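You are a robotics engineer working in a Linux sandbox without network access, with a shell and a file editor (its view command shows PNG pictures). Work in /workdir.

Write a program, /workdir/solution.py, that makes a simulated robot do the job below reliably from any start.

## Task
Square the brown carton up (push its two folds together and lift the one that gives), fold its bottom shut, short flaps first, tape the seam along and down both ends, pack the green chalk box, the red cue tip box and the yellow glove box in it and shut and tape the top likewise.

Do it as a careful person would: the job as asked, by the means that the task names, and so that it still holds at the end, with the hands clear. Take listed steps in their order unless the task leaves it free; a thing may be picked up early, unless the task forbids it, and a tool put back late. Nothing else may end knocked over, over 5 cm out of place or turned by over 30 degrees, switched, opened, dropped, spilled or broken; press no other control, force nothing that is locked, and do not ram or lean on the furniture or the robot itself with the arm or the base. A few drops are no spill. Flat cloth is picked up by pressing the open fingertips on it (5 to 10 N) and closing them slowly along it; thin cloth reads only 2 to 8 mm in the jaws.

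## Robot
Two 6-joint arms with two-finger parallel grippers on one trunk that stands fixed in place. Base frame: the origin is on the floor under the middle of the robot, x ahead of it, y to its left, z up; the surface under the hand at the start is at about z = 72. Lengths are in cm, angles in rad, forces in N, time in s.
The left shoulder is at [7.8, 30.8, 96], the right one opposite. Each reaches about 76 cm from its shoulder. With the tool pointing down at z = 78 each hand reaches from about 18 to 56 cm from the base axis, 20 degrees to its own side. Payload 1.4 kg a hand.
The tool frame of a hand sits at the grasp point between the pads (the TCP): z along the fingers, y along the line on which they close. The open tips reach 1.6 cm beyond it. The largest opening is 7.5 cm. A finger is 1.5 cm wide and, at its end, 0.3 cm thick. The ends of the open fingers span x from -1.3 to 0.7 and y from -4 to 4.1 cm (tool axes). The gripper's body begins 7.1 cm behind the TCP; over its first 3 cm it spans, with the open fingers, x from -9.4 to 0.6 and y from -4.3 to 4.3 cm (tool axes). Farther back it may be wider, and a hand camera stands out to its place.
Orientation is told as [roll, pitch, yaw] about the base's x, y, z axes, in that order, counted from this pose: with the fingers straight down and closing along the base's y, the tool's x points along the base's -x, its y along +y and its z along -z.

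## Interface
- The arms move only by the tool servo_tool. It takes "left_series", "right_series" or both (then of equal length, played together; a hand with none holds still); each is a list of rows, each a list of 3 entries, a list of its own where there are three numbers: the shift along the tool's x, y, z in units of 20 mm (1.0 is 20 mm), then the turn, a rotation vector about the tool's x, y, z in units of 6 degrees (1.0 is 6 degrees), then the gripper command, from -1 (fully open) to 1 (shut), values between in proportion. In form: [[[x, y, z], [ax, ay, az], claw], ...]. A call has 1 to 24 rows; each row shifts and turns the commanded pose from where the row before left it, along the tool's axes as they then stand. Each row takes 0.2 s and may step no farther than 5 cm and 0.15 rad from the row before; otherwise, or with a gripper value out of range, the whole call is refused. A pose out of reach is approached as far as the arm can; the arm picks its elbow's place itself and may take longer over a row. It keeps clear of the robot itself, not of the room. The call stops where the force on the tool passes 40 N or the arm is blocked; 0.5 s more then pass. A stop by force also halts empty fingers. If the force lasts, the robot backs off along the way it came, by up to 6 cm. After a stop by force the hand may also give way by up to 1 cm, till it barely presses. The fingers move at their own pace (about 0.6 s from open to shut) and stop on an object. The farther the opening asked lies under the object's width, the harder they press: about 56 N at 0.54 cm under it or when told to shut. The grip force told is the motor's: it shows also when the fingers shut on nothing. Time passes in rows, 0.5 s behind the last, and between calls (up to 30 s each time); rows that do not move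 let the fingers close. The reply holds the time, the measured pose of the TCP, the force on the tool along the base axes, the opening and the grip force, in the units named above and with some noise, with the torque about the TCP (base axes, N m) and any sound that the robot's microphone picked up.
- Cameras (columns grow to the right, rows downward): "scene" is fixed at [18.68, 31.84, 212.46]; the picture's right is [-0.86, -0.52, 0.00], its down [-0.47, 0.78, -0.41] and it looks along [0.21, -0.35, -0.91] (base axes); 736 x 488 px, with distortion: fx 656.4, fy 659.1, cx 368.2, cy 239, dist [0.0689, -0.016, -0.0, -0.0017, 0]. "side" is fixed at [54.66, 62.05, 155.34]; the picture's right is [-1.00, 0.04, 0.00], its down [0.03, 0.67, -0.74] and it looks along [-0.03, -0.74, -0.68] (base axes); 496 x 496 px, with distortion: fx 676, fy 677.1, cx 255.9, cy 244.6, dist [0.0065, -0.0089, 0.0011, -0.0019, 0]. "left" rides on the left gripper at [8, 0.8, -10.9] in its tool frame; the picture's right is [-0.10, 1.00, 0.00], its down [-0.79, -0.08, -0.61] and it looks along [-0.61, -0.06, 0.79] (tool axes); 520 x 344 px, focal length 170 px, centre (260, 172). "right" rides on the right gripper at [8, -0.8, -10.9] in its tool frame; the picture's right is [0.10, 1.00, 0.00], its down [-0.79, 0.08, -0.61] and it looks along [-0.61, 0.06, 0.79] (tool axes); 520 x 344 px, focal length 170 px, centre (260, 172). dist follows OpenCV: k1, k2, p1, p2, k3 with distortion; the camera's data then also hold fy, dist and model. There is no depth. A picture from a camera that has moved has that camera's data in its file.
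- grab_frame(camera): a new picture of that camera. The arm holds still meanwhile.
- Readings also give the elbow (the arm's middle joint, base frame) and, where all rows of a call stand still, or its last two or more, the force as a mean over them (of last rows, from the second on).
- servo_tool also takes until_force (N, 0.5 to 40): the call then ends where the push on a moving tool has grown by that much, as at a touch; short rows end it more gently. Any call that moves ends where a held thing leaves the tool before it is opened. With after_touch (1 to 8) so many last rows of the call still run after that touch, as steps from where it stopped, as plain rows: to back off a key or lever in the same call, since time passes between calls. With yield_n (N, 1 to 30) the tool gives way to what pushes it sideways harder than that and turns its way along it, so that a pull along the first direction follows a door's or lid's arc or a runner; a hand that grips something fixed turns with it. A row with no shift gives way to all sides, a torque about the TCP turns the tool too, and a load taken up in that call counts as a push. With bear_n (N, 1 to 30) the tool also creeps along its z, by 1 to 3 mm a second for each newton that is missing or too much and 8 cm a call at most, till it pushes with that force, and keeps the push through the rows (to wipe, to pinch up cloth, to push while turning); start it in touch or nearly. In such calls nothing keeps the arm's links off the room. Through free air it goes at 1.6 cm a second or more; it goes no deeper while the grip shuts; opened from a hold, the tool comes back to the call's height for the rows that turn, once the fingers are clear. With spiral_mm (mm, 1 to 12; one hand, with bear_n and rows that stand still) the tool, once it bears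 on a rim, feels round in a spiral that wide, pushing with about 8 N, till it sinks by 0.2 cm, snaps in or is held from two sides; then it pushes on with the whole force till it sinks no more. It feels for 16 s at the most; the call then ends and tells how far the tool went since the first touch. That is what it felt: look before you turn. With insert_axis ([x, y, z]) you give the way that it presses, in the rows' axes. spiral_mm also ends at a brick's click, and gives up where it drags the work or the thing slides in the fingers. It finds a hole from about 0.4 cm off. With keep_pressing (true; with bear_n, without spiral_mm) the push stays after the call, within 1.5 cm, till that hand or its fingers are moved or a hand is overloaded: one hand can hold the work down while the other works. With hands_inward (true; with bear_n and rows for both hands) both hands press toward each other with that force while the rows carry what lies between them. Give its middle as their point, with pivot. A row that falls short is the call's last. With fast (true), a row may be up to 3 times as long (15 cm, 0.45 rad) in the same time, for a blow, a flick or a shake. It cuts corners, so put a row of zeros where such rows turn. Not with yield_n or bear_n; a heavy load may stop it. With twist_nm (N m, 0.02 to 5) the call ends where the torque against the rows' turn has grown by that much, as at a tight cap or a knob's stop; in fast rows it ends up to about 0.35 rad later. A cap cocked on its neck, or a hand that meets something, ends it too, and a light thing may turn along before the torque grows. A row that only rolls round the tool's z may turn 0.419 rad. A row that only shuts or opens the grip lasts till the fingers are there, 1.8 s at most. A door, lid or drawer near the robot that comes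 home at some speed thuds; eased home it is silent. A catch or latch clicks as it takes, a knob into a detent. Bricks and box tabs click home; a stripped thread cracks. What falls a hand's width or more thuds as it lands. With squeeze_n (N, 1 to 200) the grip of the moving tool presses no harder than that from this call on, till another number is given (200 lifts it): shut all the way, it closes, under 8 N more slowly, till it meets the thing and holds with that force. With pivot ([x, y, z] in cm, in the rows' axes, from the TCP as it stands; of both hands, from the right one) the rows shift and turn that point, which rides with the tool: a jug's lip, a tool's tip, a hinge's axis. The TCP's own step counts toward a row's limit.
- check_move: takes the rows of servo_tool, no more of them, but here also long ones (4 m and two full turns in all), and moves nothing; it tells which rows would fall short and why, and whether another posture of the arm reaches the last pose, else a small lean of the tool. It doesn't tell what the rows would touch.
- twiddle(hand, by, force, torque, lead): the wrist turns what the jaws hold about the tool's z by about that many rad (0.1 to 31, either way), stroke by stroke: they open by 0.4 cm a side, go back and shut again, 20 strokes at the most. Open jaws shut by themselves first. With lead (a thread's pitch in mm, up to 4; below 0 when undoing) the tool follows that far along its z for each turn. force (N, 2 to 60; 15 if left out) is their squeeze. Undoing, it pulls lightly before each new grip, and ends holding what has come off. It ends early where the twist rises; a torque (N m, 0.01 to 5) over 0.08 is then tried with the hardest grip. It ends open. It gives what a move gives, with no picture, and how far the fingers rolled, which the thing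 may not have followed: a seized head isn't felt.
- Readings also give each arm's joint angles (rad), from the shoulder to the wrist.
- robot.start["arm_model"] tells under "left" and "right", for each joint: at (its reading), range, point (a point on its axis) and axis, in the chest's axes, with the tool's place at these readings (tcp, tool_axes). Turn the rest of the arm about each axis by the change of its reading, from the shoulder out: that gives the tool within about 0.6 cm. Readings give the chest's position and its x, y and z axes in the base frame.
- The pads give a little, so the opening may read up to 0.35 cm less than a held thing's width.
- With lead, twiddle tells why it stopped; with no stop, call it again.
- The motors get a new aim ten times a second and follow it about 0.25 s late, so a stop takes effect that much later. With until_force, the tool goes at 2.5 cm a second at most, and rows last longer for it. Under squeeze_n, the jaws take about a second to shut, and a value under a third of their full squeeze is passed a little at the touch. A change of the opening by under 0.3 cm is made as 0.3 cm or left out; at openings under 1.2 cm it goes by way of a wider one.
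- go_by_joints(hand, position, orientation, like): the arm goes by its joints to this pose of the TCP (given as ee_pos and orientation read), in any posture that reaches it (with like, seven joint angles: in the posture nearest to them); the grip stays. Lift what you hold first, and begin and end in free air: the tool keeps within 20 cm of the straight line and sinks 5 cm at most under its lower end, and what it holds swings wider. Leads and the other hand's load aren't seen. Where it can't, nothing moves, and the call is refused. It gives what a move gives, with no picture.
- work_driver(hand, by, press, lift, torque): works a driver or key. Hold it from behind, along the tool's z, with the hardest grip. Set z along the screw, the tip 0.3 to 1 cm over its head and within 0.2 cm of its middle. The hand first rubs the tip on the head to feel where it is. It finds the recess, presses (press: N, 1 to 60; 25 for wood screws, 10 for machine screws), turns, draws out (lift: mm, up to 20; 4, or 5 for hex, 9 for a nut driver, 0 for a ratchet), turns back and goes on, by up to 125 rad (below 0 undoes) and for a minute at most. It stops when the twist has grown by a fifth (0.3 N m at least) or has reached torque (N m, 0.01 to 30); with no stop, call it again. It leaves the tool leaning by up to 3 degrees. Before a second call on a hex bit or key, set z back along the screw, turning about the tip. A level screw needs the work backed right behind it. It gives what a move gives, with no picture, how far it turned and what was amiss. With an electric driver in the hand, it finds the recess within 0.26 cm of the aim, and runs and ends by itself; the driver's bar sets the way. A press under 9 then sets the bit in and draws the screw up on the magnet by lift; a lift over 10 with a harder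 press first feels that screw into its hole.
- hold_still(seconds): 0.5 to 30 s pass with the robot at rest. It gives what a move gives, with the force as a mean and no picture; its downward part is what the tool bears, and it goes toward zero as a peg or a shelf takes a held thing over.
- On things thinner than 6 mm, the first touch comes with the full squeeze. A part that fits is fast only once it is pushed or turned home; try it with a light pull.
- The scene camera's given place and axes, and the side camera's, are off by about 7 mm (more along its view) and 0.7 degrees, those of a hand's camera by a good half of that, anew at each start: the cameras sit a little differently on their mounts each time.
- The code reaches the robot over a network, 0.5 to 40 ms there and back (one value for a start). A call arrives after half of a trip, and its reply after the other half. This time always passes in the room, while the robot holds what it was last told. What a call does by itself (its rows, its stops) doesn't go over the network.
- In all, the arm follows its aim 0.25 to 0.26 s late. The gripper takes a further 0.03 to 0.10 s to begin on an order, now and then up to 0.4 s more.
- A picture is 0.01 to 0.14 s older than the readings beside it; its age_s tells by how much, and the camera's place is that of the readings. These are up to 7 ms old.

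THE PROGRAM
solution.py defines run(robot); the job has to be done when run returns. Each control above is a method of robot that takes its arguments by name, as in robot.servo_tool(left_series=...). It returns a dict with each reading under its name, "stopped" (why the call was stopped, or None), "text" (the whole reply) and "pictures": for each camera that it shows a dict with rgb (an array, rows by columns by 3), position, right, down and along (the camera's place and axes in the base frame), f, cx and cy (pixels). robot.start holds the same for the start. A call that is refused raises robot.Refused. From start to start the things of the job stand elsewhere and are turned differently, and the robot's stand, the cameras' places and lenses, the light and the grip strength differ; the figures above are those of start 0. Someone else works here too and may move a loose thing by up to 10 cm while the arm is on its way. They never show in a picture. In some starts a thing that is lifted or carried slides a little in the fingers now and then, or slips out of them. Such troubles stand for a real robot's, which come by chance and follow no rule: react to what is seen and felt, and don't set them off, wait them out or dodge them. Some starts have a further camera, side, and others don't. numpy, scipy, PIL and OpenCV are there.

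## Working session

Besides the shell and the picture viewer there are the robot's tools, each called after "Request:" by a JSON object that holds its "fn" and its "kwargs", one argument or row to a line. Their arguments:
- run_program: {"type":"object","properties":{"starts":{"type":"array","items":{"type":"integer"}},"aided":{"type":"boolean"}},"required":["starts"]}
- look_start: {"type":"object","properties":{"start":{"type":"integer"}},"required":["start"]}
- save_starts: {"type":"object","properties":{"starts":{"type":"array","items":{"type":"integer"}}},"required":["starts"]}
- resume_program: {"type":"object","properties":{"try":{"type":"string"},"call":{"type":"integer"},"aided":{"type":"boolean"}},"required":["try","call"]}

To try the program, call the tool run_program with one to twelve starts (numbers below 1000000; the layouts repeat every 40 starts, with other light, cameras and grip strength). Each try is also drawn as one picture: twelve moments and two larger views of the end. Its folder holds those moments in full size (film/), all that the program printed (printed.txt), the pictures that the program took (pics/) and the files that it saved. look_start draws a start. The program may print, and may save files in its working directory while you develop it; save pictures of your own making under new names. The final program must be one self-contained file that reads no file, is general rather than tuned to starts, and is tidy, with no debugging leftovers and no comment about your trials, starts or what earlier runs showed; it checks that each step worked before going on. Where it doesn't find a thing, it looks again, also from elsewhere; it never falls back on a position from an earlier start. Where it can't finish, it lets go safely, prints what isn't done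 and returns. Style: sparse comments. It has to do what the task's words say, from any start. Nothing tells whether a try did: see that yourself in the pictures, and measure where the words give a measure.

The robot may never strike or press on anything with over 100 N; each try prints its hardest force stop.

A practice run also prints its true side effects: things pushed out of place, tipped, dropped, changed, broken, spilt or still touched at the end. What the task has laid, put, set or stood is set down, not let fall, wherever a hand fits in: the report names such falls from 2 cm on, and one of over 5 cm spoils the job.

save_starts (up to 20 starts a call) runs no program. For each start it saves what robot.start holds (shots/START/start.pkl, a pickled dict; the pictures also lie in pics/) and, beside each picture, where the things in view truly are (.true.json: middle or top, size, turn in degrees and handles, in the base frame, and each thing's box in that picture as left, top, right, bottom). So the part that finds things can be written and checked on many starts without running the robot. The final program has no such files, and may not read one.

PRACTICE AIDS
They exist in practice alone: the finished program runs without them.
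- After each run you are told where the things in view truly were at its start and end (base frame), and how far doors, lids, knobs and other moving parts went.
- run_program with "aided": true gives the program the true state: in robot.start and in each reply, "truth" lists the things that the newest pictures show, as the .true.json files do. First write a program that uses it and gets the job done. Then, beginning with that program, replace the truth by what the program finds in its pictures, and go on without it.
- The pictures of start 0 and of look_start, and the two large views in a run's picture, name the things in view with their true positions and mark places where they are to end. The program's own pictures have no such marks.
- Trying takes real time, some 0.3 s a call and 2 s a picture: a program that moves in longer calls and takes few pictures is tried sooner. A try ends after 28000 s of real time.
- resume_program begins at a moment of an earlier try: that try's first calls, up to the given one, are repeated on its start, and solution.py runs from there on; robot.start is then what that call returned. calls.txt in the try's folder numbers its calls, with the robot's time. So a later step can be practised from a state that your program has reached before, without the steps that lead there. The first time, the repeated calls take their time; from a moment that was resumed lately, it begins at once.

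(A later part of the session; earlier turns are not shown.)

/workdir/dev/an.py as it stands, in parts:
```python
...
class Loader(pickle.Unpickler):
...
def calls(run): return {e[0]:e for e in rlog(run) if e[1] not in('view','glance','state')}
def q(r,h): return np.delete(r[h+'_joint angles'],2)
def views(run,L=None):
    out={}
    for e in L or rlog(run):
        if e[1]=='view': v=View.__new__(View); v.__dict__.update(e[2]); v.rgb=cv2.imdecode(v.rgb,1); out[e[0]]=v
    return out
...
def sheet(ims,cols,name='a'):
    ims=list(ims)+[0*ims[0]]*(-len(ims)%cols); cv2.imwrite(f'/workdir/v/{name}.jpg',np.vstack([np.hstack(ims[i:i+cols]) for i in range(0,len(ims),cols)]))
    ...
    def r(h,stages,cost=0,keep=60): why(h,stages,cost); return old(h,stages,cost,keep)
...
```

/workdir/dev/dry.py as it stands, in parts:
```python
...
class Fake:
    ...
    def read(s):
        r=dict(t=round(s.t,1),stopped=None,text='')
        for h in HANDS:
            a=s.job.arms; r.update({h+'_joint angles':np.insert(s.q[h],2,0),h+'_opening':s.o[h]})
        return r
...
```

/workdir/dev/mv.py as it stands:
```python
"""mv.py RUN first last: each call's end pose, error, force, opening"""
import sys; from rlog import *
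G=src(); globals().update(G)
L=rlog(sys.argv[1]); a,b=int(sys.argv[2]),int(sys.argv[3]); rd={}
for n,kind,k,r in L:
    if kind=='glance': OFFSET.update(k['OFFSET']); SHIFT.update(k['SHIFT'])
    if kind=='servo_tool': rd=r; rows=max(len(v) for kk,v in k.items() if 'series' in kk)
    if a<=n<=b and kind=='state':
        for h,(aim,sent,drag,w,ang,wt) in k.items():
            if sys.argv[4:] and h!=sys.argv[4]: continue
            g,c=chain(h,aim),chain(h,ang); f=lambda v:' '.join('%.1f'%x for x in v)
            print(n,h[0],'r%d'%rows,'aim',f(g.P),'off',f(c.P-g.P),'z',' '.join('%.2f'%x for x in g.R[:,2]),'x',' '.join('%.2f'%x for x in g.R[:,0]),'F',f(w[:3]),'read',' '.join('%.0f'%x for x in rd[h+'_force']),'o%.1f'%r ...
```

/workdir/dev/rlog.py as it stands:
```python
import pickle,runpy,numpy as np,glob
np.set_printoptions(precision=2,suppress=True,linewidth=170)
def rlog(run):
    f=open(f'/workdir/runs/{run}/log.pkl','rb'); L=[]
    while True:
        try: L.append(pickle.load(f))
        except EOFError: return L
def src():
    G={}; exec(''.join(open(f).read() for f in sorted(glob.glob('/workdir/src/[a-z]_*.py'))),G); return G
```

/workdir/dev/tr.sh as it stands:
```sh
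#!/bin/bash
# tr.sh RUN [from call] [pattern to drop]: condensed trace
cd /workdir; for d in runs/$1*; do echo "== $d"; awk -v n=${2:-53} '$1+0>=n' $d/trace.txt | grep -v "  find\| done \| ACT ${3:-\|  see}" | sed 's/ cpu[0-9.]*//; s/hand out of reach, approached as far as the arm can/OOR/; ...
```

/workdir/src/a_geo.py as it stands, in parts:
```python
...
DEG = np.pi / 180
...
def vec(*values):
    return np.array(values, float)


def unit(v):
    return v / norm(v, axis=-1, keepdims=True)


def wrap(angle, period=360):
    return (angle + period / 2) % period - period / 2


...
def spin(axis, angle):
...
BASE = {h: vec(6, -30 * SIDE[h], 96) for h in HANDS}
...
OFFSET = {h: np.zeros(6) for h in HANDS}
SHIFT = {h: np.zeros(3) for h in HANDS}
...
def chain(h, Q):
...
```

```bash
cd /workdir
ls runs/110_start131 | head -20; tail -5 runs/110_start131/trace.txt; tail -3 runs/110_start131/calls.txt | cut -c1-200; cat runs/110_start131/printed.txt | tail; dev/tr.sh 110_start130 100 '\|XX' | cut -c1-220
```

```text
calls.txt
ck0000.pkl
film
film.png
log.pkl
pics
printed.txt
solution.py
trace.txt
  54    89   find carton [41.6 -15.6 -134.9 1.5] err [-0.5 -0.4 0.1 -0.5] tilt0 f0.97/5.5
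  54    89   find tape gun [15.3 -41.1 -44.9] err [-0.6 -0.3 0.1] z2.9 tilt0 f0.67/2.8
  54    89   find green box [47.1 15.1 127.1] err [-0.3 -0.2 1.1] z1.4 tilt0 f0.75/5.3
  54    89   find red box [55.5 8.9 51.2] err [-0.1 -0.2 -0.8] z1.5 tilt0 f0.71/5.2
  54    89   find yellow box [67.1 -4.6 23.6] err [-0.3 -0.1 0.6] z1.7 tilt0 f0.77/6.3
52 88.6 s servo_tool
53 88.6 s grab_frame
54 88.7 s grab_frame
== runs/110_start130
 102 216 see carton off0.2 [48.5 -14.9 -127.2 91.4] err [-0.5 0.2 -0.2 1.6] tilt0 f0.96/1.9
 108 238 ! [('stopped', 'stopped in row 15 (right hand): the arm was blocked')]
 119 254 see carton off17.9 [37.0 -24.8 -117.3 91.0] err [-0.5 0.6 -276.3 4.8] tilt180 f0.76/2.8 f0.76/2.9
 119 254 hyp Lying [37.3 -24.7 -110.2 90.0] f0.76/2.9 s1768
 119 254 hyp Standing [37.2 -26.6 -121.7 18.3 0.1 0.1 0.0 -0.0] f0.62/2.1 s1331
 119 254 TROUBLE stopped in row 15 (right hand): the arm was blocked
 128 270 see carton off3.2 [37.9 -24.4 -109.8 83.1] err [0.4 1.0 -268.8 -3.1] tilt180 f0.86/3.0 f0.86/3.0
 128 270 plan standing_up left room-4.1
 136 278 see carton off0.4 [37.8 -24.7 -110.3 84.2] err [0.3 0.7 -269.3 -2.0] tilt180 f0.86/3.0
 136 278 hyp Lying [37.7 -25.0 -109.8 85.7] f0.86/3.0 s1608
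 136 278 hyp Standing [37.0 -22.8 -138.4 17.4 0.0 0.0 -0.0 -0.0] f0.58/2.7 s846
 136 278 TROUBLE the arms have no room for it
 145 288 see carton off0.0 [37.8 -24.7 -110.3 84.3] err [0.3 0.7 -269.3 -1.9] tilt180 f0.85/3.0
 145 288 plan standing_up left room-3.9
 153 296 see carton off0.2 [37.8 -24.8 -110.1 85.0] err [0.3 0.6 -269.1 -1.2] tilt180 f0.86/3.0
 153 296 hyp Lying [37.8 -24.8 -110.1 85.0] f0.86/3.0 s1593
 153 296 hyp Standing [37.0 -22.8 -138.7 17.4 -0.0 0.0 0.0 0.0] f0.57/2.7 s834
 153 296 TROUBLE the arms have no room for it
 162 305 see carton off0.2 [37.8 -24.7 -109.8 85.2] err [0.3 0.7 -268.8 -1.0] tilt180 f0.85/3.0
 162 305 STOPPED the arms have no room for it
```

```bash
cd /workdir; free -m; cat /sys/fs/cgroup/memory.max /sys/fs/cgroup/memory.events /sys/fs/cgroup/memory.peak 2>/dev/null; ls -la --time-style=full-iso runs/110_start131 | cut -c24-; df -h /workdir | tail -1; UPTO=1 /usr/bin/time -v dev/py dev/dry.py 11 2>&1 | grep -E "^11|Maximum res|Elapsed"
```

```text
               total        used        free      shared  buff/cache   available
Mem:            3984         314        3709          13         170        3670
Swap:              0           0           0

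ent    4096 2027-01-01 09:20:12.879770631 +0000 .
ent    4096 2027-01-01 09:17:45.851763602 +0000 ..
ent    1123 1970-01-01 00:00:00.000000000 +0000 calls.txt
ent 2900519 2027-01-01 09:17:04.558084228 +0000 ck0000.pkl
ent    4096 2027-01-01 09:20:12.211770599 +0000 film
ent 1602375 1970-01-01 00:00:00.000000000 +0000 film.png
ent 6339047 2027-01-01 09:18:10.003764756 +0000 log.pkl
ent    4096 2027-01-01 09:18:09.983491649 +0000 pics
ent       0 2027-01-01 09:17:04.047410827 +0000 printed.txt
ent  140025 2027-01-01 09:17:03.708151251 +0000 solution.py
ent     472 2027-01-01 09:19:42.623769184 +0000 trace.txt
/dev/vda        252G   33G   49G  41% /
```

```bash
cd /workdir; sed -n '/^def carry/,/^def bend/p' src/f_steps.py; dev/py dev/mv.py 110_start130 103 110 2>&1 | cut -c1-200 | head -20
```

```text
def carry(arms, h, ways):
    """Pinch a flap at the first way, take it through the others and let go."""
    arms.move(step=1.5, **{h: ways[0]})
    arms.grip(h, 0, 25)
    if arms.width(h) > 1.5:
        raise Trouble('the fingers have not closed on the flap')
    arms.move(step=1, swing=.06, **{h: ways[1:-2]})
    arms.move(step=.5, swing=.05, **{h: ways[-2:]})
    arms.grip(h, 3.5)
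    arms.withdraw(h)


def standing_up(carton, goal, blocks, safe):
    """One hand takes an end flap, tips the carton up, bottom uppermost, and drags it square toward the goal.

    With the fingers' linkage uppermost the hand has to lean far, or that would run into the flap above."""
    (e, t, _), plans = carton.axes.T, []
    corners = SIGNS[:, 1:] * [11.4, 12.55, 7.7] @ carton.axes.T
    edges = np.vstack([(corners + corners[np.arange(8) ^ k]) / 2 for k in (0, 1, 2, 4)])
    for h in HANDS:
        g, whole = SIDE[h], wrap(goal[2] - carton.x[2], 180)
        yaws = np.unique(np.r_[whole * np.linspace(0, 1, 6), (whole - 180 * np.sign(whole)) * np.linspace(0, 1, 6)])
        k, yaw, share, aside = combinations(range(5), yaws, (1, .5, 0), (0, -4, 4))
        lean, flip = vec(30, 45, 60, 60, 68)[k], vec(1, 1, 1, -1, -1)[k]
        R = frame(tilted(-Z, t, lean), y=flip[:, None] * e)
        pinch = g * 11 * e + 7 / np.tan(carton.x[3] * DEG) * e - 9.6 * t - .7 * Z
        end = carton.at + share[:, None] * (vec(*goal[:2], TABLE) - carton.at) + aside[:, None] * t
        drag = g * np.cross(heading(carton.x[2] + yaw), Z)

        def pose(angle, at, up):
            Q = turn(Z, yaw * np.clip((angle - 40) / 50, 0, 1)) @ turn(-e, angle)
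            return at + (12.55 * np.sin(angle * DEG) + 7.7 * np.cos(angle * DEG) + up) * Z, Q

        poses = [pose(a, carton.at + (end - 4 * drag - carton.at) * a / 90, max(a - 78, 0) / 8) for a in range(0, 91, 10)]
        poses += [pose(90, end - 4 * drag, 0), pose(90, end + 2 * drag, 0)]
        P, Rs = [m + Q @ pinch for m, Q in poses], [Q @ R for _, Q in poses]
        swept = np.concatenate([place(m, Q, edges) for m, Q in poses[2::2] + poses[-1:]], 1)
        cost = (norm(end[:, :2] - goal[:2], axis=1) / 2 + abs(wrap(yaw - whole, 180)) / 8 + vec(.5, 0, .5, 2, 1.5)[k]
                + 15 * intrusion(swept, blocks[1:] + [PLATE]) + 30 * np.maximum(-safe(swept[:, -len(edges):]), 0))
        options = rate(h, [Stage(P[0] - 7 * R[..., 2], R, blocks + carton.blocks(), 5)]
                       + [Stage(P[n], Rs[n], blocks) for n in (0, 3, *range(5, 12))], cost, 1)
        i = options.index[0]
        ways = [Way(p[i], Q[i]) for p, Q in zip(P, Rs)]

        def act(arms, h=h, ways=ways, x=(*end[i, :2], goal[2] + wrap(yaw[i] - whole, 180))):
            carry(arms, h, ways)
            return carton.tipped().but(x)

        plans.append(lone(options, {h: Way(ways[0].p - 7 * R[i, :, 2], R[i], 5)}, act))
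    return better(plans)


def shifting(carton, goal, blocks, safe):
    """One hand takes a standing flap and drags the carton toward the goal, at last in the way that squares it."""
    plans, whole, goal = [], wrap(goal[2] - carton.x[2], 180), vec(*goal[:2], TABLE)
    flaps = [k for k in range(4) if abs(carton.x[4 + k]) < 25]
    squares = 0 if carton.upright or carton.x[4:6].min() > 30 else -1 if carton.x[3] > 5 else 1
    for h in HANDS:
        for k in flaps:
            d = carton.side(k)[0]
            lean, flip, share, turned = combinations(np.arange(-60, 61, 15), (1, -1), (1, .6, .3, 0), np.linspace(0, 1, 5))
            R = frame(tilted(-Z, np.cross(d, Z), lean), y=flip[:, None] * d)
            pinch = tcp(carton.on_flap(k, carton.x[4 + k], 4.5, .1)[0], R) - carton.at
            end, yaw = carton.at + share[:, None] * (goal - carton.at), whole * turned
            drag = turn(Z, yaw) @ np.cross(d, Z) * squares * (1.5 if k < 2 else -1)
            poses = [(carton.at + (end - 4 * drag - carton.at) * u, turn(Z, yaw * u)) for u in np.linspace(0, 1, 5)]
            poses += [(end + u * drag, turn(Z, yaw)) for u in (0, 1.5)]
            P, Rs = [m + apply(Q, pinch) for m, Q in poses], [Q @ R for _, Q in poses]
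            passed = [np.c_[m[:, :2], carton.x[2] + bearing(Q[..., 0])] for m, Q in poses[1:]]
            cost = (norm(end - goal, axis=1) / 2 + abs(yaw - whole) / 8 + abs(lean) / 60 + 2 * abs(squares) * (k < 2)
                    + 15 * carton.meeting(passed, blocks[1:] + [UNDER_PLATE]) + 30 * np.maximum(-safe(carton.outline(passed[-1])), 0))
            options = rate(h, [Stage(P[0] - back * R[..., 2], R, blocks + carton.blocks(), 4.5) for back in (5, 0)]
                           + [Stage(P[n], Rs[n], blocks) for n in (2, 4, 6)], cost, 1)
            i = options.index[0]
            ways = [Way(p[i], Q[i]) for p, Q in zip(P, Rs)]

            def act(arms, h=h, ways=ways, x=(*end[i, :2], carton.x[2] + yaw[i])):
                carry(arms, h, ways)
                return carton.but(x)

            plans.append(lone(options, {h: Way(ways[0].p - 5 * R[i, :, 2], R[i], 4.5)}, act))
    if not plans:
        raise Trouble('no flap stands up to drag the carton by')
    return better(plans)


# ---------------------------------------------------------------- folding and taping

def bend(arms, h, carton, k, at, first=0, backed=True):
103 r r5 aim 34.4 -17.7 79.0 off -0.0 -0.2 0.0 z 0.40 -0.30 -0.87 x 0.69 -0.52 0.50 F 0.0 0.0 0.0 read -1 2 2 o5.0
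104 r r7 aim 34.4 -17.7 79.0 off 0.2 -0.0 -0.1 z 0.40 -0.30 -0.87 x 0.69 -0.52 0.50 F 0.0 0.0 0.0 read -0 0 4 o0.3
107 r r2 aim 32.4 -2.7 95.7 off -0.3 -0.1 -0.7 z 0.56 0.66 -0.50 x -0.32 -0.38 -0.87 F 0.0 0.0 0.0 read 5 4 2 o0.3
108 r r15 aim 36.4 1.6 94.2 off 0.0 0.0 0.0 z 0.56 0.65 -0.51 x -0.33 -0.38 -0.86 F 0.0 0.0 0.0 read -2 0 2 o0.3
109 l r4 aim 30.0 9.5 89.2 off -0.0 -0.1 0.1 z 0.38 -0.78 -0.51 x 0.19 0.60 -0.78 F 0.0 0.0 0.0 read 2 -1 -2 o7.5
109 r r4 aim 36.4 1.6 94.2 off 0.0 0.0 0.0 z 0.56 0.65 -0.51 x -0.33 -0.38 -0.86 F 0.0 0.0 0.0 read -1 -2 0 o0.3
110 l r5 aim 28.1 13.4 93.7 off 0.6 -0.3 0.7 z 0.38 -0.78 -0.51 x 0.19 0.60 -0.78 F 0.0 0.0 0.0 read -1 -4 -5 o7.5
```

```bash
cd /workdir; ls runs/110_start130/pics | sed -n '50,70p' | tr '\n' ' '; cat > /tmp/t.py <<'E'
from an import *
run='110_start130'; V=views(run); C=calls(run)
ks=[k for k in V if 99<k<121]; print([(k,V[k].camera) for k in ks])
sheet([cv2.resize(V[k].rgb[...,::-1],(520,344)) for k in ks[:6]],3)
for n in range(104,117):
    e=C[n]; r=e[3]; print(n,e[1],len(e[2].get('right_series') or []),r.get('right_ee_pos'),r.get('right_force'),r.get('right_opening'),q(r,'right'),r.get('heard'),r.get('stopped'))
E
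dev/py /tmp/t.py
```

```text
062_right.png 065_right.json 065_right.png 066_scene.json 066_scene.png 070_left.json 070_left.png 071_right.json 071_right.png 072_scene.json 072_scene.png 094_left.json 094_left.png 095_right.json 095_right.png 096_scene.json 096_scene.png 100_left.json 100_left.png 101_right.json 101_right.png [(100, 'left'), (101, 'right'), (102, 'scene'), (117, 'left'), (118, 'right'), (119, 'scene')]
104 servo_tool 7 [34.3, -16.96, 79.16] [-0.5, 0.0, 4.0] 0.29 [ 0.82  0.41  2.43  0.17  2.08 -1.69] None None
105 servo_tool 24 [31.64, -11.44, 94.17] [-1.1, -2.8, -2.5] 0.29 [ 0.55  0.09  1.88  1.08  1.17 -1.54] None None
106 servo_tool 24 [31.42, -2.9, 96.5] [4.6, 2.4, 0.7] 0.29 [ 0.74 -0.26  2.44 -0.08  1.36 -0.14] None None
107 servo_tool 2 [31.46, -2.45, 96.61] [5.1, 3.5, 1.6] 0.29 [ 0.78 -0.27  2.49 -0.18  1.47 -0.05] None None
108 servo_tool 15 [35.73, 1.93, 95.99] [-1.5, 0.3, 2.2] 0.29 [ 0.8  -0.01  2.31 -0.28  1.5  -0.03] None stopped in row 15 (right hand): the arm was blocked; the commanded pose is now the measured one
109 servo_tool 4 [35.73, 1.93, 95.99] [-1.4, -1.9, 0.0] 0.29 [ 0.8  -0.01  2.31 -0.28  1.5  -0.03] None None
110 servo_tool 0 [35.73, 1.93, 95.99] [-1.3, -2.1, 1.2] 0.29 [ 0.8  -0.01  2.31 -0.28  1.5  -0.03] None None
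111 servo_tool 4 [35.74, 1.96, 96.04] [0.5, -0.3, -0.6] 3.78 [ 0.8  -0.01  2.31 -0.28  1.5  -0.03] None None
112 servo_tool 5 [32.92, -1.1, 100.82] [1.6, 4.2, 1.2] 3.78 [ 0.79 -0.26  2.34 -0.07  1.49 -0.04] None None
113 servo_tool 0 [32.76, -1.27, 100.53] [2.7, 3.4, -0.2] 3.78 [ 0.79 -0.26  2.34 -0.06  1.49 -0.04] None None
114 go_by_joints 0 [32.77, -1.24, 100.51] [-0.2, 0.2, -0.1] 3.78 [ 0.79 -0.26  2.34 -0.06  1.49 -0.04] None None
115 servo_tool 24 [38.22, -34.86, 92.68] [-0.5, 0.8, 1.5] 7.49 [-0.61  0.41  1.91  0.95  0.7   0.73] None None
116 servo_tool 9 [28.89, -43.67, 87.93] [1.8, -0.4, 1.8] 7.49 [-1.12  0.6   2.04  1.14  0.73  0.89] None None
```

View /workdir/v/a.jpg

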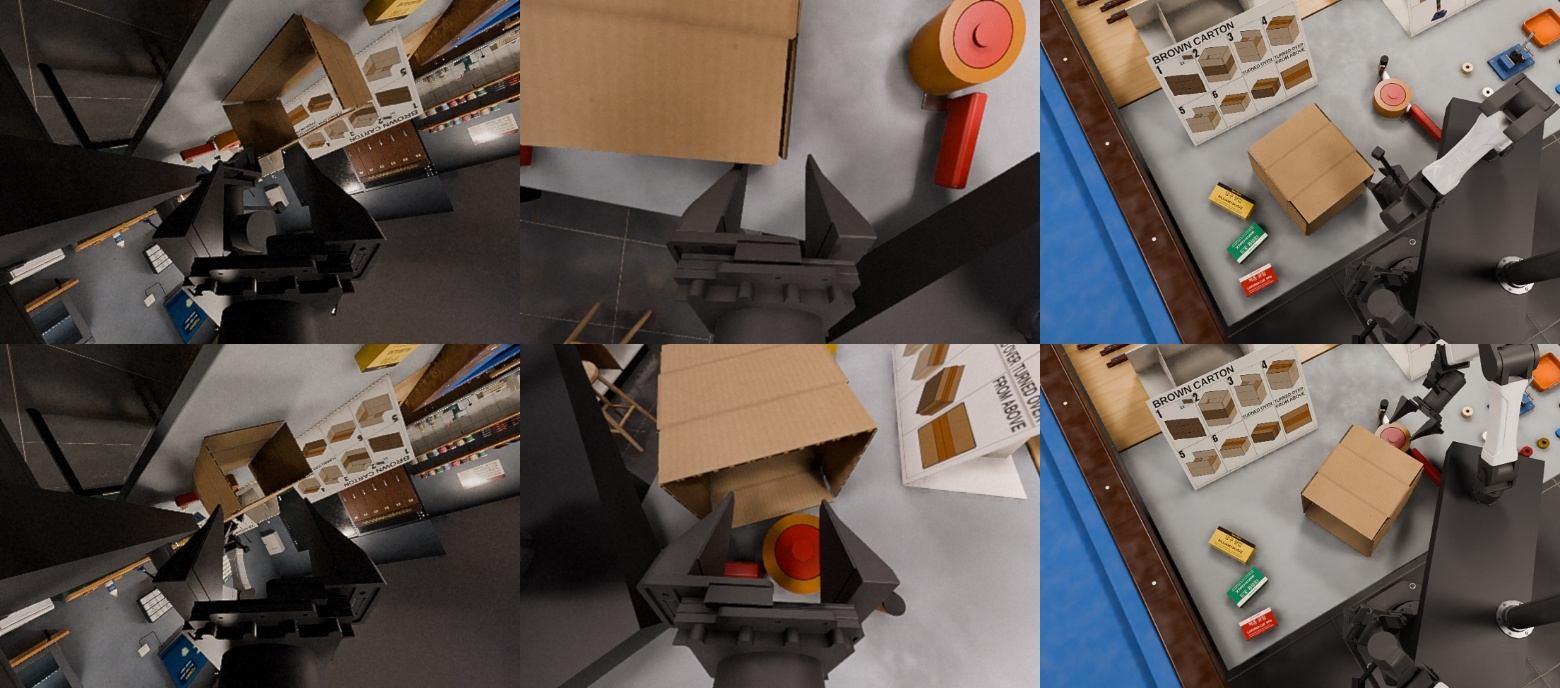

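```bash
cd /workdir; grep -n "STEP 6" runs/110_start121/trace.txt; dev/tr.sh 110_start121 400 '\|XX' | grep -v "ACT\|done" | awk '$1<800' | cut -c1-170 | head -90
```

```text
104: 349   637 STEP 6 packing the green box
 402 717 see red box off0.5 [63.7 -4.5 33.8] err [-0.6 -0.3 0.8] z1.5 tilt0 f0.82/2.7
 402 717 plan sliding left room3.0
 407 720 see red box off0.2 [63.8 -4.6 32.9] err [-0.5 -0.4 -0.1] z1.5 tilt0 f0.80/1.4
 417 737 see red box off13.3 [61.9 -1.7 36.0] err [0.3 -0.7 1.0] z2.5 tilt90 f0.41/0.1 f0.45/2.1
 422 747 see red box off0.8 [61.4 -1.6 32.6] err [-0.2 -0.6 -2.4] z2.5 tilt90 f0.39/2.1 f0.39/2.1
 422 747 plan sliding left room2.4
 427 758 see red box off0.7 [61.7 -2.2 34.2] err [0.1 -1.2 -0.8] z2.5 tilt90 f0.55/1.0
 427 758 plan sliding left room3.0
 438 782 see red box off1.0 [52.6 8.1 36.7] err [0.0 -0.3 1.7] z2.5 tilt90 f0.42/2.8
 443 787 see red box off0.8 [52.7 7.6 32.9] err [0.1 -0.8 -2.1] z2.5 tilt90 f0.59/2.5
 443 787 plan picking left room1.6
 449 799 see red box None [52.7 7.6 32.9] err [0.1 -0.8 -2.1] z2.5 tilt90 f0.54/1.0
 454 807 see red box off0.6 [52.7 8.0 34.9] err [0.1 -0.4 -0.1] z2.5 tilt90 f0.38/3.0 f0.37/3.0
 454 807 plan picking left room1.6
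 459 823 plan lowering left room1.5
 464 830 see carton None [42.1 -11.7 149.8 2.6 0.0 0.0 0.0 -0.0] err [-0.6 -0.1 -0.2 0.5 -0.1 0.0 -1.1 -0.6] z5.2 tilt90 f0.49/0.3
 469 838 see carton off0.2 [42.2 -11.6 150.0 3.0 0.0 0.0 0.0 -0.0] err [-0.5 -0.0 0.0 0.9 -0.1 0.0 -1.1 -0.6] z5.2 tilt90 f0.77/2.2
 469 838 plan lowering left room1.3
 476 856 STEP 8 packing the yellow box
 481 865 see yellow box off0.3 [75.2 -16.1 136.1] err [-0.5 -0.2 0.1] z1.7 tilt0 f0.71/2.9
 481 865 plan sliding right room0.6
 485 868 see yellow box off1.5 [75.9 -15.2 132.1] err [0.2 0.7 -3.9] z1.7 tilt0 f0.43/2.2
 485 868 plan sliding right room-7.1
 485 868 TROUBLE the arms have no room for it
 495 885 see carton off0.5 [42.0 -11.4 149.0 2.4 0.0 0.0 0.0 -0.0] err [-0.5 0.0 0.0 -0.3 0.3 0.0 -1.1 -0.6] z5.2 tilt90 f0.74/3.0
 500 892 see yellow box off1.4 [75.2 -16.0 135.8] err [-0.5 -0.1 -0.2] z1.7 tilt0 f0.72/3.0
 500 892 plan sliding right room0.5
 505 897 see yellow box off0.7 [75.8 -15.9 137.2] err [0.1 -0.0 1.2] z1.7 tilt0 f0.70/2.1
 505 897 plan sliding right room-7.4
 505 897 TROUBLE the arms have no room for it
 515 912 see carton off0.1 [42.0 -11.4 148.7 2.3 0.0 0.0 0.0 -0.1] err [-0.4 0.0 -0.3 -0.5 0.3 0.0 -1.1 -0.7] z5.2 tilt90 f0.75/3.0
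 521 920 see yellow box off1.1 [74.9 -15.9 138.7] err [-0.5 -0.0 0.7] z1.7 tilt0 f0.72/3.0
 521 920 plan sliding right room1.0
 525 924 see yellow box off0.4 [75.2 -15.9 138.0] err [-0.2 -0.0 -0.0] z1.7 tilt0 f0.74/2.1
 535 938 see yellow box off27.4 [74.5 -16.0 316.7] err [-0.6 0.1 -1.3] z1.7 tilt0 f-0.90/2.1 f0.71/1.9
 540 944 see yellow box off0.3 [74.5 -16.1 318.4] err [-0.6 0.0 0.4] z1.7 tilt0 f0.70/2.9
 540 944 plan sliding right room1.2
 544 947 see yellow box off0.4 [74.8 -16.0 318.0] err [-0.3 0.1 -0.0] z1.7 tilt0 f0.74/2.1
 554 963 see yellow box off14.1 [72.4 -18.9 318.0] err [0.3 0.2 -0.0] z2.8 tilt90 f0.63/2.5 f0.65/2.4
 559 967 see yellow box off2.1 [71.6 -19.3 306.9] err [-0.5 -0.2 -11.1] z2.8 tilt90 f0.46/3.0
 559 967 plan shifting right room3.0
 565 981 see carton None [42.0 -11.4 148.7 2.3 0.0 0.0 0.0 -0.1] err [-0.4 0.0 -0.3 -0.5 0.3 0.0 -1.1 -0.7] z5.2 tilt90 f0.46/2.3
 570 985 see carton off0.1 [42.0 -11.3 148.8 2.9 0.0 0.0 0.0 -0.1] err [-0.4 0.1 -0.2 0.1 0.3 0.0 -1.1 -0.7] z5.2 tilt90 f0.76/3.0
 570 985 plan shifting right room3.0
 582 1004 see carton off1.2 [38.6 -14.9 146.1 2.3 0.0 0.0 0.0 -0.1] err [-0.6 0.2 -0.9 0.2 1.4 0.0 -1.0 -0.7] z5.2 tilt90 f0.74/3.0
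 587 1011 see yellow box off2.3 [72.3 -18.8 319.2] err [0.2 0.3 1.2] z2.8 tilt90 f0.50/2.9
 587 1011 plan shifting right room3.0
 592 1020 see carton None [38.6 -14.9 146.1 2.3 0.0 0.0 0.0 -0.1] err [-0.6 0.2 -0.9 0.2 1.4 0.0 -1.0 -0.7] z5.2 tilt90 f0.27/1.8
 597 1027 see carton off0.2 [38.8 -15.1 146.2 2.1 0.0 0.1 0.0 -0.1] err [-0.5 0.0 -0.8 0.0 1.4 0.1 -1.0 -0.7] z5.2 tilt90 f0.74/2.9
 597 1027 plan shifting right room3.0
 609 1053 see carton off0.8 [48.2 -5.2 145.8 2.4 0.0 0.0 0.0 -0.1] err [-0.6 0.3 -0.2 0.2 1.4 0.0 -1.0 -1.4] z5.2 tilt90 f0.67/3.0 f0.67/3.0
 614 1060 see yellow box off0.4 [72.0 -18.7 319.8] err [-0.1 0.4 1.8] z2.8 tilt90 f0.47/1.8
 614 1060 plan sliding right room2.8
 618 1064 see yellow box None [72.0 -18.7 319.8] err [-0.1 0.4 1.8] z2.8 tilt90 f0.67/1.2
 623 1068 see yellow box off8.5 [67.1 -23.6 304.8] err [-0.5 -0.1 -1.2] z2.8 tilt90 f0.54/1.8 f0.53/1.8
 623 1068 plan sliding right room2.5
 627 1071 see yellow box off0.4 [67.4 -23.4 304.2] err [-0.2 0.1 -1.8] z2.8 tilt90 f0.35/0.8
 636 1085 see yellow box off1.0 [56.3 -24.8 308.7] err [0.3 0.2 -0.3] z2.8 tilt90 f0.65/1.6
 641 1087 see yellow box off0.3 [56.3 -24.6 308.2] err [0.3 0.4 -0.8] z2.8 tilt90 f0.62/1.6
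 641 1087 plan sliding right room2.9
 645 1092 see yellow box None [56.3 -24.6 308.2] err [0.3 0.4 -0.8] z2.8 tilt90 f0.55/0.9
 650 1096 see yellow box off1.6 [55.3 -24.7 303.2] err [-0.1 0.1 -6.8] z2.8 tilt90 f0.58/1.8
 650 1096 plan sliding right room3.0
 660 1110 see yellow box off7.0 [45.9 -32.7 304.5] err [-0.5 -0.2 -0.5] z1.7 tilt0 f0.66/2.2 f0.66/2.2
 665 1114 see yellow box off0.2 [46.0 -32.6 305.1] err [-0.4 -0.1 0.1] z1.7 tilt0 f0.68/2.9
 665 1114 plan shifting right room3.0
 670 1125 see carton off0.1 [48.2 -5.3 145.8 2.8 0.0 0.0 0.0 -0.1] err [-0.5 0.2 -0.2 0.5 1.4 0.0 -1.0 -1.4] z5.2 tilt90 f0.68/2.3
 681 1141 see carton off0.9 [44.5 -9.2 143.0 2.6 0.0 0.1 0.0 -0.1] err [-0.4 0.2 0.0 -0.2 1.3 0.1 -1.0 -1.4] z5.2 tilt90 f0.76/3.0
 686 1146 see yellow box off0.2 [45.9 -32.5 305.0] err [-0.5 0.0 0.0] z1.7 tilt0 f0.71/3.0
 686 1146 plan picking right room0.6
 691 1156 see yellow box off0.3 [46.1 -32.3 306.0] err [-0.3 0.2 1.0] z1.7 tilt0 f0.63/1.5
 694 1163 plan lowering right room1.5
 699 1170 see carton off0.3 [44.3 -9.1 142.8 3.0 0.0 0.1 0.0 -0.1] err [-0.6 0.3 -0.2 0.1 1.3 0.1 -1.0 -1.4] z5.2 tilt90 f0.68/1.0
 703 1180 STEP 9 folding its top shut
 703 1180 plan folding_shorts left right room1.8
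 708 1190 see carton off0.5 [44.6 -9.3 143.3 1.9 0.0 0.1 0.1 -0.1] err [-0.3 0.0 0.3 -1.0 1.2 0.1 -0.9 -1.4] z5.2 tilt90 f0.80/2.1
 739 1237 see carton off1.7 [45.1 -8.3 141.0 2.6 92.0 92.0 0.1 -0.1] err [-0.4 0.2 0.0 0.4 4.8 18.7 -0.5 -0.8] z5.2 tilt90 f0.77/2.8
 739 1237 plan folding_long left right room2.6
 744 1248 see carton off0.2 [45.0 -8.4 141.0 2.0 92.0 92.0 0.0 -0.1] err [-0.5 0.0 0.0 -0.2 4.8 18.7 -0.6 -0.8] z5.2 tilt90 f0.89/1.9
 752 1257 TROUBLE a flap does not go down
 755 1262 ! [('left OOR', "row 1 (row 1: the arm can't take that pose from this posture; short by 0.0 cm and 0.052 rad)")]
 765 1275 see carton off2.3 [45.4 -6.9 144.2 2.9 75.0 75.0 6.2 -0.1] err [-0.4 0.2 -0.8 0.9 -13.0 1.8 -2.1 -0.5] z5.2 tilt90 f0.84/2.9
 765 1275 plan spreading left right room2.6
 770 1285 see carton off0.2 [45.3 -6.9 144.6 2.0 75.0 75.0 6.2 -0.1] err [-0.5 0.1 -0.4 0.1 -13.0 1.8 -2.1 -0.5] z5.2 tilt90 f0.67/1.5
 781 1303 see carton off0.2 [45.4 -7.0 144.0 2.3 75.0 75.0 6.2 -0.1] err [-0.4 0.2 -1.0 -0.3 -13.0 1.8 7.7 1.3] z5.2 tilt90 f0.70/2.8 f0.70/2.8
 781 1303 plan folding_shorts left right room1.8
 787 1314 see carton off0.6 [45.3 -7.2 145.7 2.8 75.0 75.0 6.2 -0.1] err [-0.5 -0.0 0.7 0.3 -13.0 1.8 7.7 1.3] z5.2 tilt90 f0.80/1.4
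```

```bash
cd /workdir; sed -n '50,55p' dev/an.py; sed -n '/^def press_and_drag/,/^def astray/p' src/f_steps.py; sed -n '/^def tacky/,/^def /p;/^def tcp/,/^def /p' src/a_geo.py; cat > dev/sl.py <<'E'
"""sl.py runs: slides of boxes"""
from an import *
import sys,re,glob
for run in sorted(r.split('/')[-1] for a in sys.argv[1:] for r in glob.glob(f'/workdir/runs/{a}*')):
    tr=open(f'/workdir/runs/{run}/trace.txt').read().split('\n'); L=None
    for i,l in enumerate(tr):
        if 'ACT sliding' not in l: continue
        L=L or rlog(run); n0=int(l.split()[0]); d=next(x for x in tr[i+1:] if 'done' in x or 'TROUBLE' in x); n1=int(d.split()[0])
        G=[e for e in L if e[1]=='glance' and e[2]['cls']=='Box']; a=[e for e in G if e[0]<=n0][-1][2]; b=[e for e in G if e[0]>n1]
        if not b: continue
        b=b[0][2]; k=[k for k in a['T'] if k.startswith(a['d']['paint']) and k.endswith('box')][0]; A,B=a['T'][k],b['T'][k]
        S=[e[2] for e in L if e[1]=='state' and n0<e[0]<=n1]; h=list(S[0])[0]; OFFSET.update(a['OFFSET']); SHIFT.update(a['SHIFT'])
        cs=[chain(h,s[h][0]) for s in S]; ax=spin(2,A['yaw']*DEG); want=(cs[-1].P-cs[0].P)*[1,1,0]; got=(vec(*B['centre'])-A['centre'])*[1,1,0]
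        print(run[:3],run[9:],n0,k[0],h[0],'r%.0f'%norm(cs[0].P[:2]-BASE[h][:2]),'want',np.round((want@ax)[:2]),'got%.2f'%(got@want/(want@want)),'turn%.0f'%wrap(B['yaw']-A['yaw'],180),'tilt',int(A['tilt']),int(B['tilt']),'lean%.0f'%(np.arccos(-cs[0].R[2,2])/DEG),'z.pull%.1f'%(cs[0].R[:,2]@unit(want)),'y.z%.1f x.z%.1f'%(cs[0].R[2,1],cs[0].R[2,0]),a['d'].get('pressure',7),'TRB' if 'TROUBLE' in d else '')
E
dev/py dev/sl.py 105 110
```

```text
def acts(run,name):
    out=[]
    for l in open(f'/workdir/runs/{run}/trace.txt'):
        if ' ACT '+name in l: out.append([int(l.split()[0])])
        elif out and len(out[-1])==1 and (' done ' in l or 'TROUBLE' in l): out[-1]+=[int(l.split()[0]),l.strip()[11:50]]
    return out
def press_and_drag(arms, h, p, shift, force=7):
    arms.move(step=1, **{h: Way(p + .8 * Z)})
    arms.move(step=.4, **{h: Way(p, force=-3 * Z)})
    if arms.pose(h)[0][2] < p[2] - 1.3:
        raise Trouble('the fingertip has missed what it was to press on')
    arms.move(step=.9, **{h: [Way(force=-force * Z), Way(force=force * (.45 * unit(shift) - Z)), Way(p + shift)]})
    arms.move(**{h: [Way(force=-5 * Z), Way(p + shift + .7 * Z, force=0 * Z), Way(p + shift + 3 * Z)]})


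def astray(gun, poses, goal, blocks):
def tacky(R, face=Z):
    """Those orientations in which a fingertip bears on a face with its pad; leaning onto one of its edges, it slides."""
    return R[abs(R[..., 0] @ face) < -.62 * R[..., 2] @ face]


def near(R, most):
def tcp(point, R, push=None):
    """The TCP that puts the fingertips at a point; with a push, the corner of them that leads."""
    if push is None:
        return point - R @ TIP
    lead = np.clip(4 * apply(np.swapaxes(R, -1, -2), unit(push)), -1, 1) * [.75, .3, 0]
    return point - apply(R, lead + TIP)


TIP_EDGES = np.array([[x, y * (.3 + .15 * up), 1.6 - up] for up in np.arange(0, 4, .15) for x in (.6, -.9 - up) for y in (1, -1)])


def jut(R, face, along, span):
105 100 508 y l r63 want [-18.   1.] got1.02 turn0 tilt 0 0 lean35 z.pull-0.4 y.z0.5 x.z-0.2 7 
105 101 380 g l r52 want [-17.   2.] got0.98 turn0 tilt 0 0 lean20 z.pull-0.3 y.z-0.3 x.z-0.2 7 
105 101 412 r l r60 want [-2.  9.] got0.99 turn0 tilt 0 0 lean35 z.pull-0.6 y.z-0.4 x.z-0.4 7 
105 101 472 y r r73 want [-14.  11.] got0.13 turn4 tilt 0 0 lean65 z.pull-0.8 y.z-0.9 x.z-0.2 7 
105 101 486 y r r71 want [-6.  8.] got0.05 turn2 tilt 0 0 lean65 z.pull-0.8 y.z-0.9 x.z-0.2 10 TRB
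105 101 511 y r r71 want [-9. 15.] got1.01 turn3 tilt 0 0 lean45 z.pull-0.7 y.z0.6 x.z0.3 10 
105 84 233 r l r43 want [-0. -3.] got1.14 turn0 tilt 0 0 lean0 z.pull-0.0 y.z-0.0 x.z-0.0 7 
105 88 516 y r r69 want [-11. -13.] got0.96 turn0 tilt 0 0 lean65 z.pull-0.7 y.z0.9 x.z-0.1 7 
105 93 58 y r r61 want [-17.   2.] got1.03 turn-2 tilt 0 0 lean35 z.pull0.2 y.z-0.5 x.z0.2 7 
105 93 578 r l r64 want [13.  3.] got1.01 turn0 tilt 0 0 lean35 z.pull-0.6 y.z0.6 x.z-0.1 7 
105 93 633 y r r67 want [9. 9.] got1.01 turn0 tilt 0 0 lean45 z.pull-0.7 y.z0.6 x.z-0.4 7 
105 93 647 y r r56 want [-2.  9.] got1.02 turn-1 tilt 0 0 lean20 z.pull-0.3 y.z-0.2 x.z-0.2 7 
105 94 77 y l r51 want [ -5. -13.] got1.01 turn1 tilt 0 0 lean35 z.pull0.6 y.z0.6 x.z-0.1 7 
105 95 58 y r r52 want [  1. -18.] got0.99 turn0 tilt 0 0 lean0 z.pull0.0 y.z0.0 x.z-0.0 7 
105 95 73 y r r50 want [ 0. -6.] got0.97 turn3 tilt 0 0 lean0 z.pull-0.0 y.z-0.0 x.z-0.0 7 
105 95 535 g l r42 want [5. 3.] got0.95 turn3 tilt 0 0 lean0 z.pull0.0 y.z-0.0 x.z-0.0 7 
105 95 568 r r r66 want [16.  6.] got0.98 turn1 tilt 0 0 lean45 z.pull-0.7 y.z0.6 x.z-0.4 7 
105 96 134 y l r49 want [0. 4.] got1.07 turn0 tilt 0 0 lean0 z.pull0.0 y.z0.0 x.z-0.0 7 
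105 98 58 r l r60 want [-6. -8.] got1.05 turn0 tilt 0 0 lean35 z.pull0.0 y.z0.6 x.z-0.1 7 
105 99 509 y r r62 want [-16.  -2.] got0.92 turn1 tilt 0 0 lean55 z.pull-0.8 y.z0.8 x.z-0.3 7 
110 120 437 y l r70 want [-16.  -7.] got1.01 turn1 tilt 0 0 lean45 z.pull-0.6 y.z0.7 x.z0.1 7 
110 121 360 g l r55 want [-5. -4.] got0.85 turn1 tilt 0 0 lean20 z.pull-0.1 y.z-0.3 x.z0.1 7 
110 121 407 r l r67 want [  3. -16.] got0.26 turn2 tilt 0 90 lean55 z.pull-0.8 y.z-0.7 x.z0.3 7 
110 121 429 r l r65 want [  2. -13.] got0.99 turn0 tilt 90 90 lean45 z.pull-0.7 y.z-0.6 x.z0.3 10 
110 121 525 y r r70 want [ 3. 18.] got0.02 turn0 tilt 0 0 lean55 z.pull-0.8 y.z-0.7 x.z-0.3 7 
110 121 544 y r r70 want [ 3. 17.] got0.24 turn0 tilt 0 90 lean55 z.pull-0.8 y.z-0.7 x.z-0.3 10 
110 121 627 y r r62 want [ 5. 10.] got1.07 turn3 tilt 90 90 lean35 z.pull-0.5 y.z0.4 x.z0.4 10 
110 121 651 y r r51 want [-2.  5.] got1.99 turn-5 tilt 90 0 lean20 z.pull-0.3 y.z0.3 x.z-0.1 10 
110 122 433 r l r61 want [ 3. -9.] got0.98 turn0 tilt 0 0 lean35 z.pull-0.6 y.z0.6 x.z-0.1 7 
110 122 514 y l r69 want [ -3. -17.] got0.96 turn0 tilt 0 0 lean55 z.pull-0.5 y.z0.7 x.z-0.3 7 
110 122 536 y l r54 want [ -9. -12.] got1.01 turn-1 tilt 0 0 lean20 z.pull-0.2 y.z0.1 x.z-0.3 7 
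110 123 58 r l r53 want [ 9. -4.] got1.05 turn0 tilt 0 0 lean20 z.pull-0.2 y.z0.2 x.z-0.3 7 
110 123 338 g l r35 want [ 6. -1.] got1.04 turn-2 tilt 0 0 lean20 z.pull-0.0 y.z-0.2 x.z-0.2 7 
110 123 403 r l r44 want [-13.   1.] got1.05 turn-1 tilt 0 0 lean35 z.pull0.5 y.z-0.3 x.z-0.5 7 
110 123 513 y r r64 want [-3. 18.] got0.99 turn1 tilt 0 0 lean55 z.pull-0.7 y.z0.8 x.z-0.3 7 
110 124 158 r l r43 want [-2. -3.] got0.96 turn0 tilt 0 0 lean20 z.pull-0.2 y.z-0.2 x.z0.2 7 
110 124 485 y r r67 want [ 11. -12.] got0.99 turn1 tilt 0 0 lean35 z.pull-0.5 y.z0.6 x.z0.1 7 
110 125 58 g l r36 want [16. -4.] got1.01 turn0 tilt 0 0 lean20 z.pull0.3 y.z0.0 x.z0.3 7 
110 125 83 y r r56 want [  5. -19.] got1.01 turn-2 tilt 0 0 lean35 z.pull0.4 y.z-0.5 x.z0.2 7 
110 125 413 g r r31 want [-2.  1.] got0.83 turn-1 tilt 0 0 lean35 z.pull-0.6 y.z0.6 x.z0.1 7 
110 125 434 g l r34 want [ 4. 11.] got1.03 turn1 tilt 0 0 lean20 z.pull0.1 y.z-0.3 x.z-0.2 7 
110 125 519 y r r65 want [-16.   1.] got1.02 turn0 tilt 0 0 lean35 z.pull-0.6 y.z-0.3 x.z-0.5 7 
110 126 118 y l r65 want [-1.  3.] got1.13 turn1 tilt 0 0 lean35 z.pull-0.4 y.z-0.4 x.z0.4 7 
110 126 404 r l r56 want [  8. -10.] got1.03 turn-1 tilt 0 0 lean35 z.pull-0.5 y.z-0.4 x.z-0.4 7 
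110 126 472 y r r63 want [  4. -16.] got0.97 turn0 tilt 0 0 lean35 z.pull-0.6 y.z0.4 x.z0.4 7 
110 127 58 r l r59 want [-7.  4.] got1.05 turn1 tilt 0 0 lean35 z.pull-0.0 y.z0.5 x.z-0.2 7 
110 127 447 r l r66 want [ -1. -14.] got0.96 turn0 tilt 0 0 lean45 z.pull-0.7 y.z-0.6 x.z-0.3 7 
110 127 495 y r r67 want [-14.  11.] got0.99 turn1 tilt 0 0 lean45 z.pull-0.7 y.z-0.6 x.z-0.4 7 
110 128 414 g l r41 want [3. 3.] got0.98 turn1 tilt 0 0 lean0 z.pull-0.0 y.z-0.0 x.z-0.0 7 
110 128 556 y r r70 want [  3. -23.] got0.97 turn0 tilt 0 0 lean45 z.pull-0.7 y.z0.6 x.z0.3 7 
110 129 72 g l r41 want [-4.  5.] got0.96 turn0 tilt 0 0 lean0 z.pull0.0 y.z-0.0 x.z-0.0 7 
110 129 354 y l r63 want [4. 2.] got0.96 turn-1 tilt 0 0 lean35 z.pull-0.6 y.z0.5 x.z-0.2 7 
110 129 459 y l r60 want [10. 10.] got0.98 turn0 tilt 0 0 lean35 z.pull-0.6 y.z0.3 x.z-0.5 7 
```

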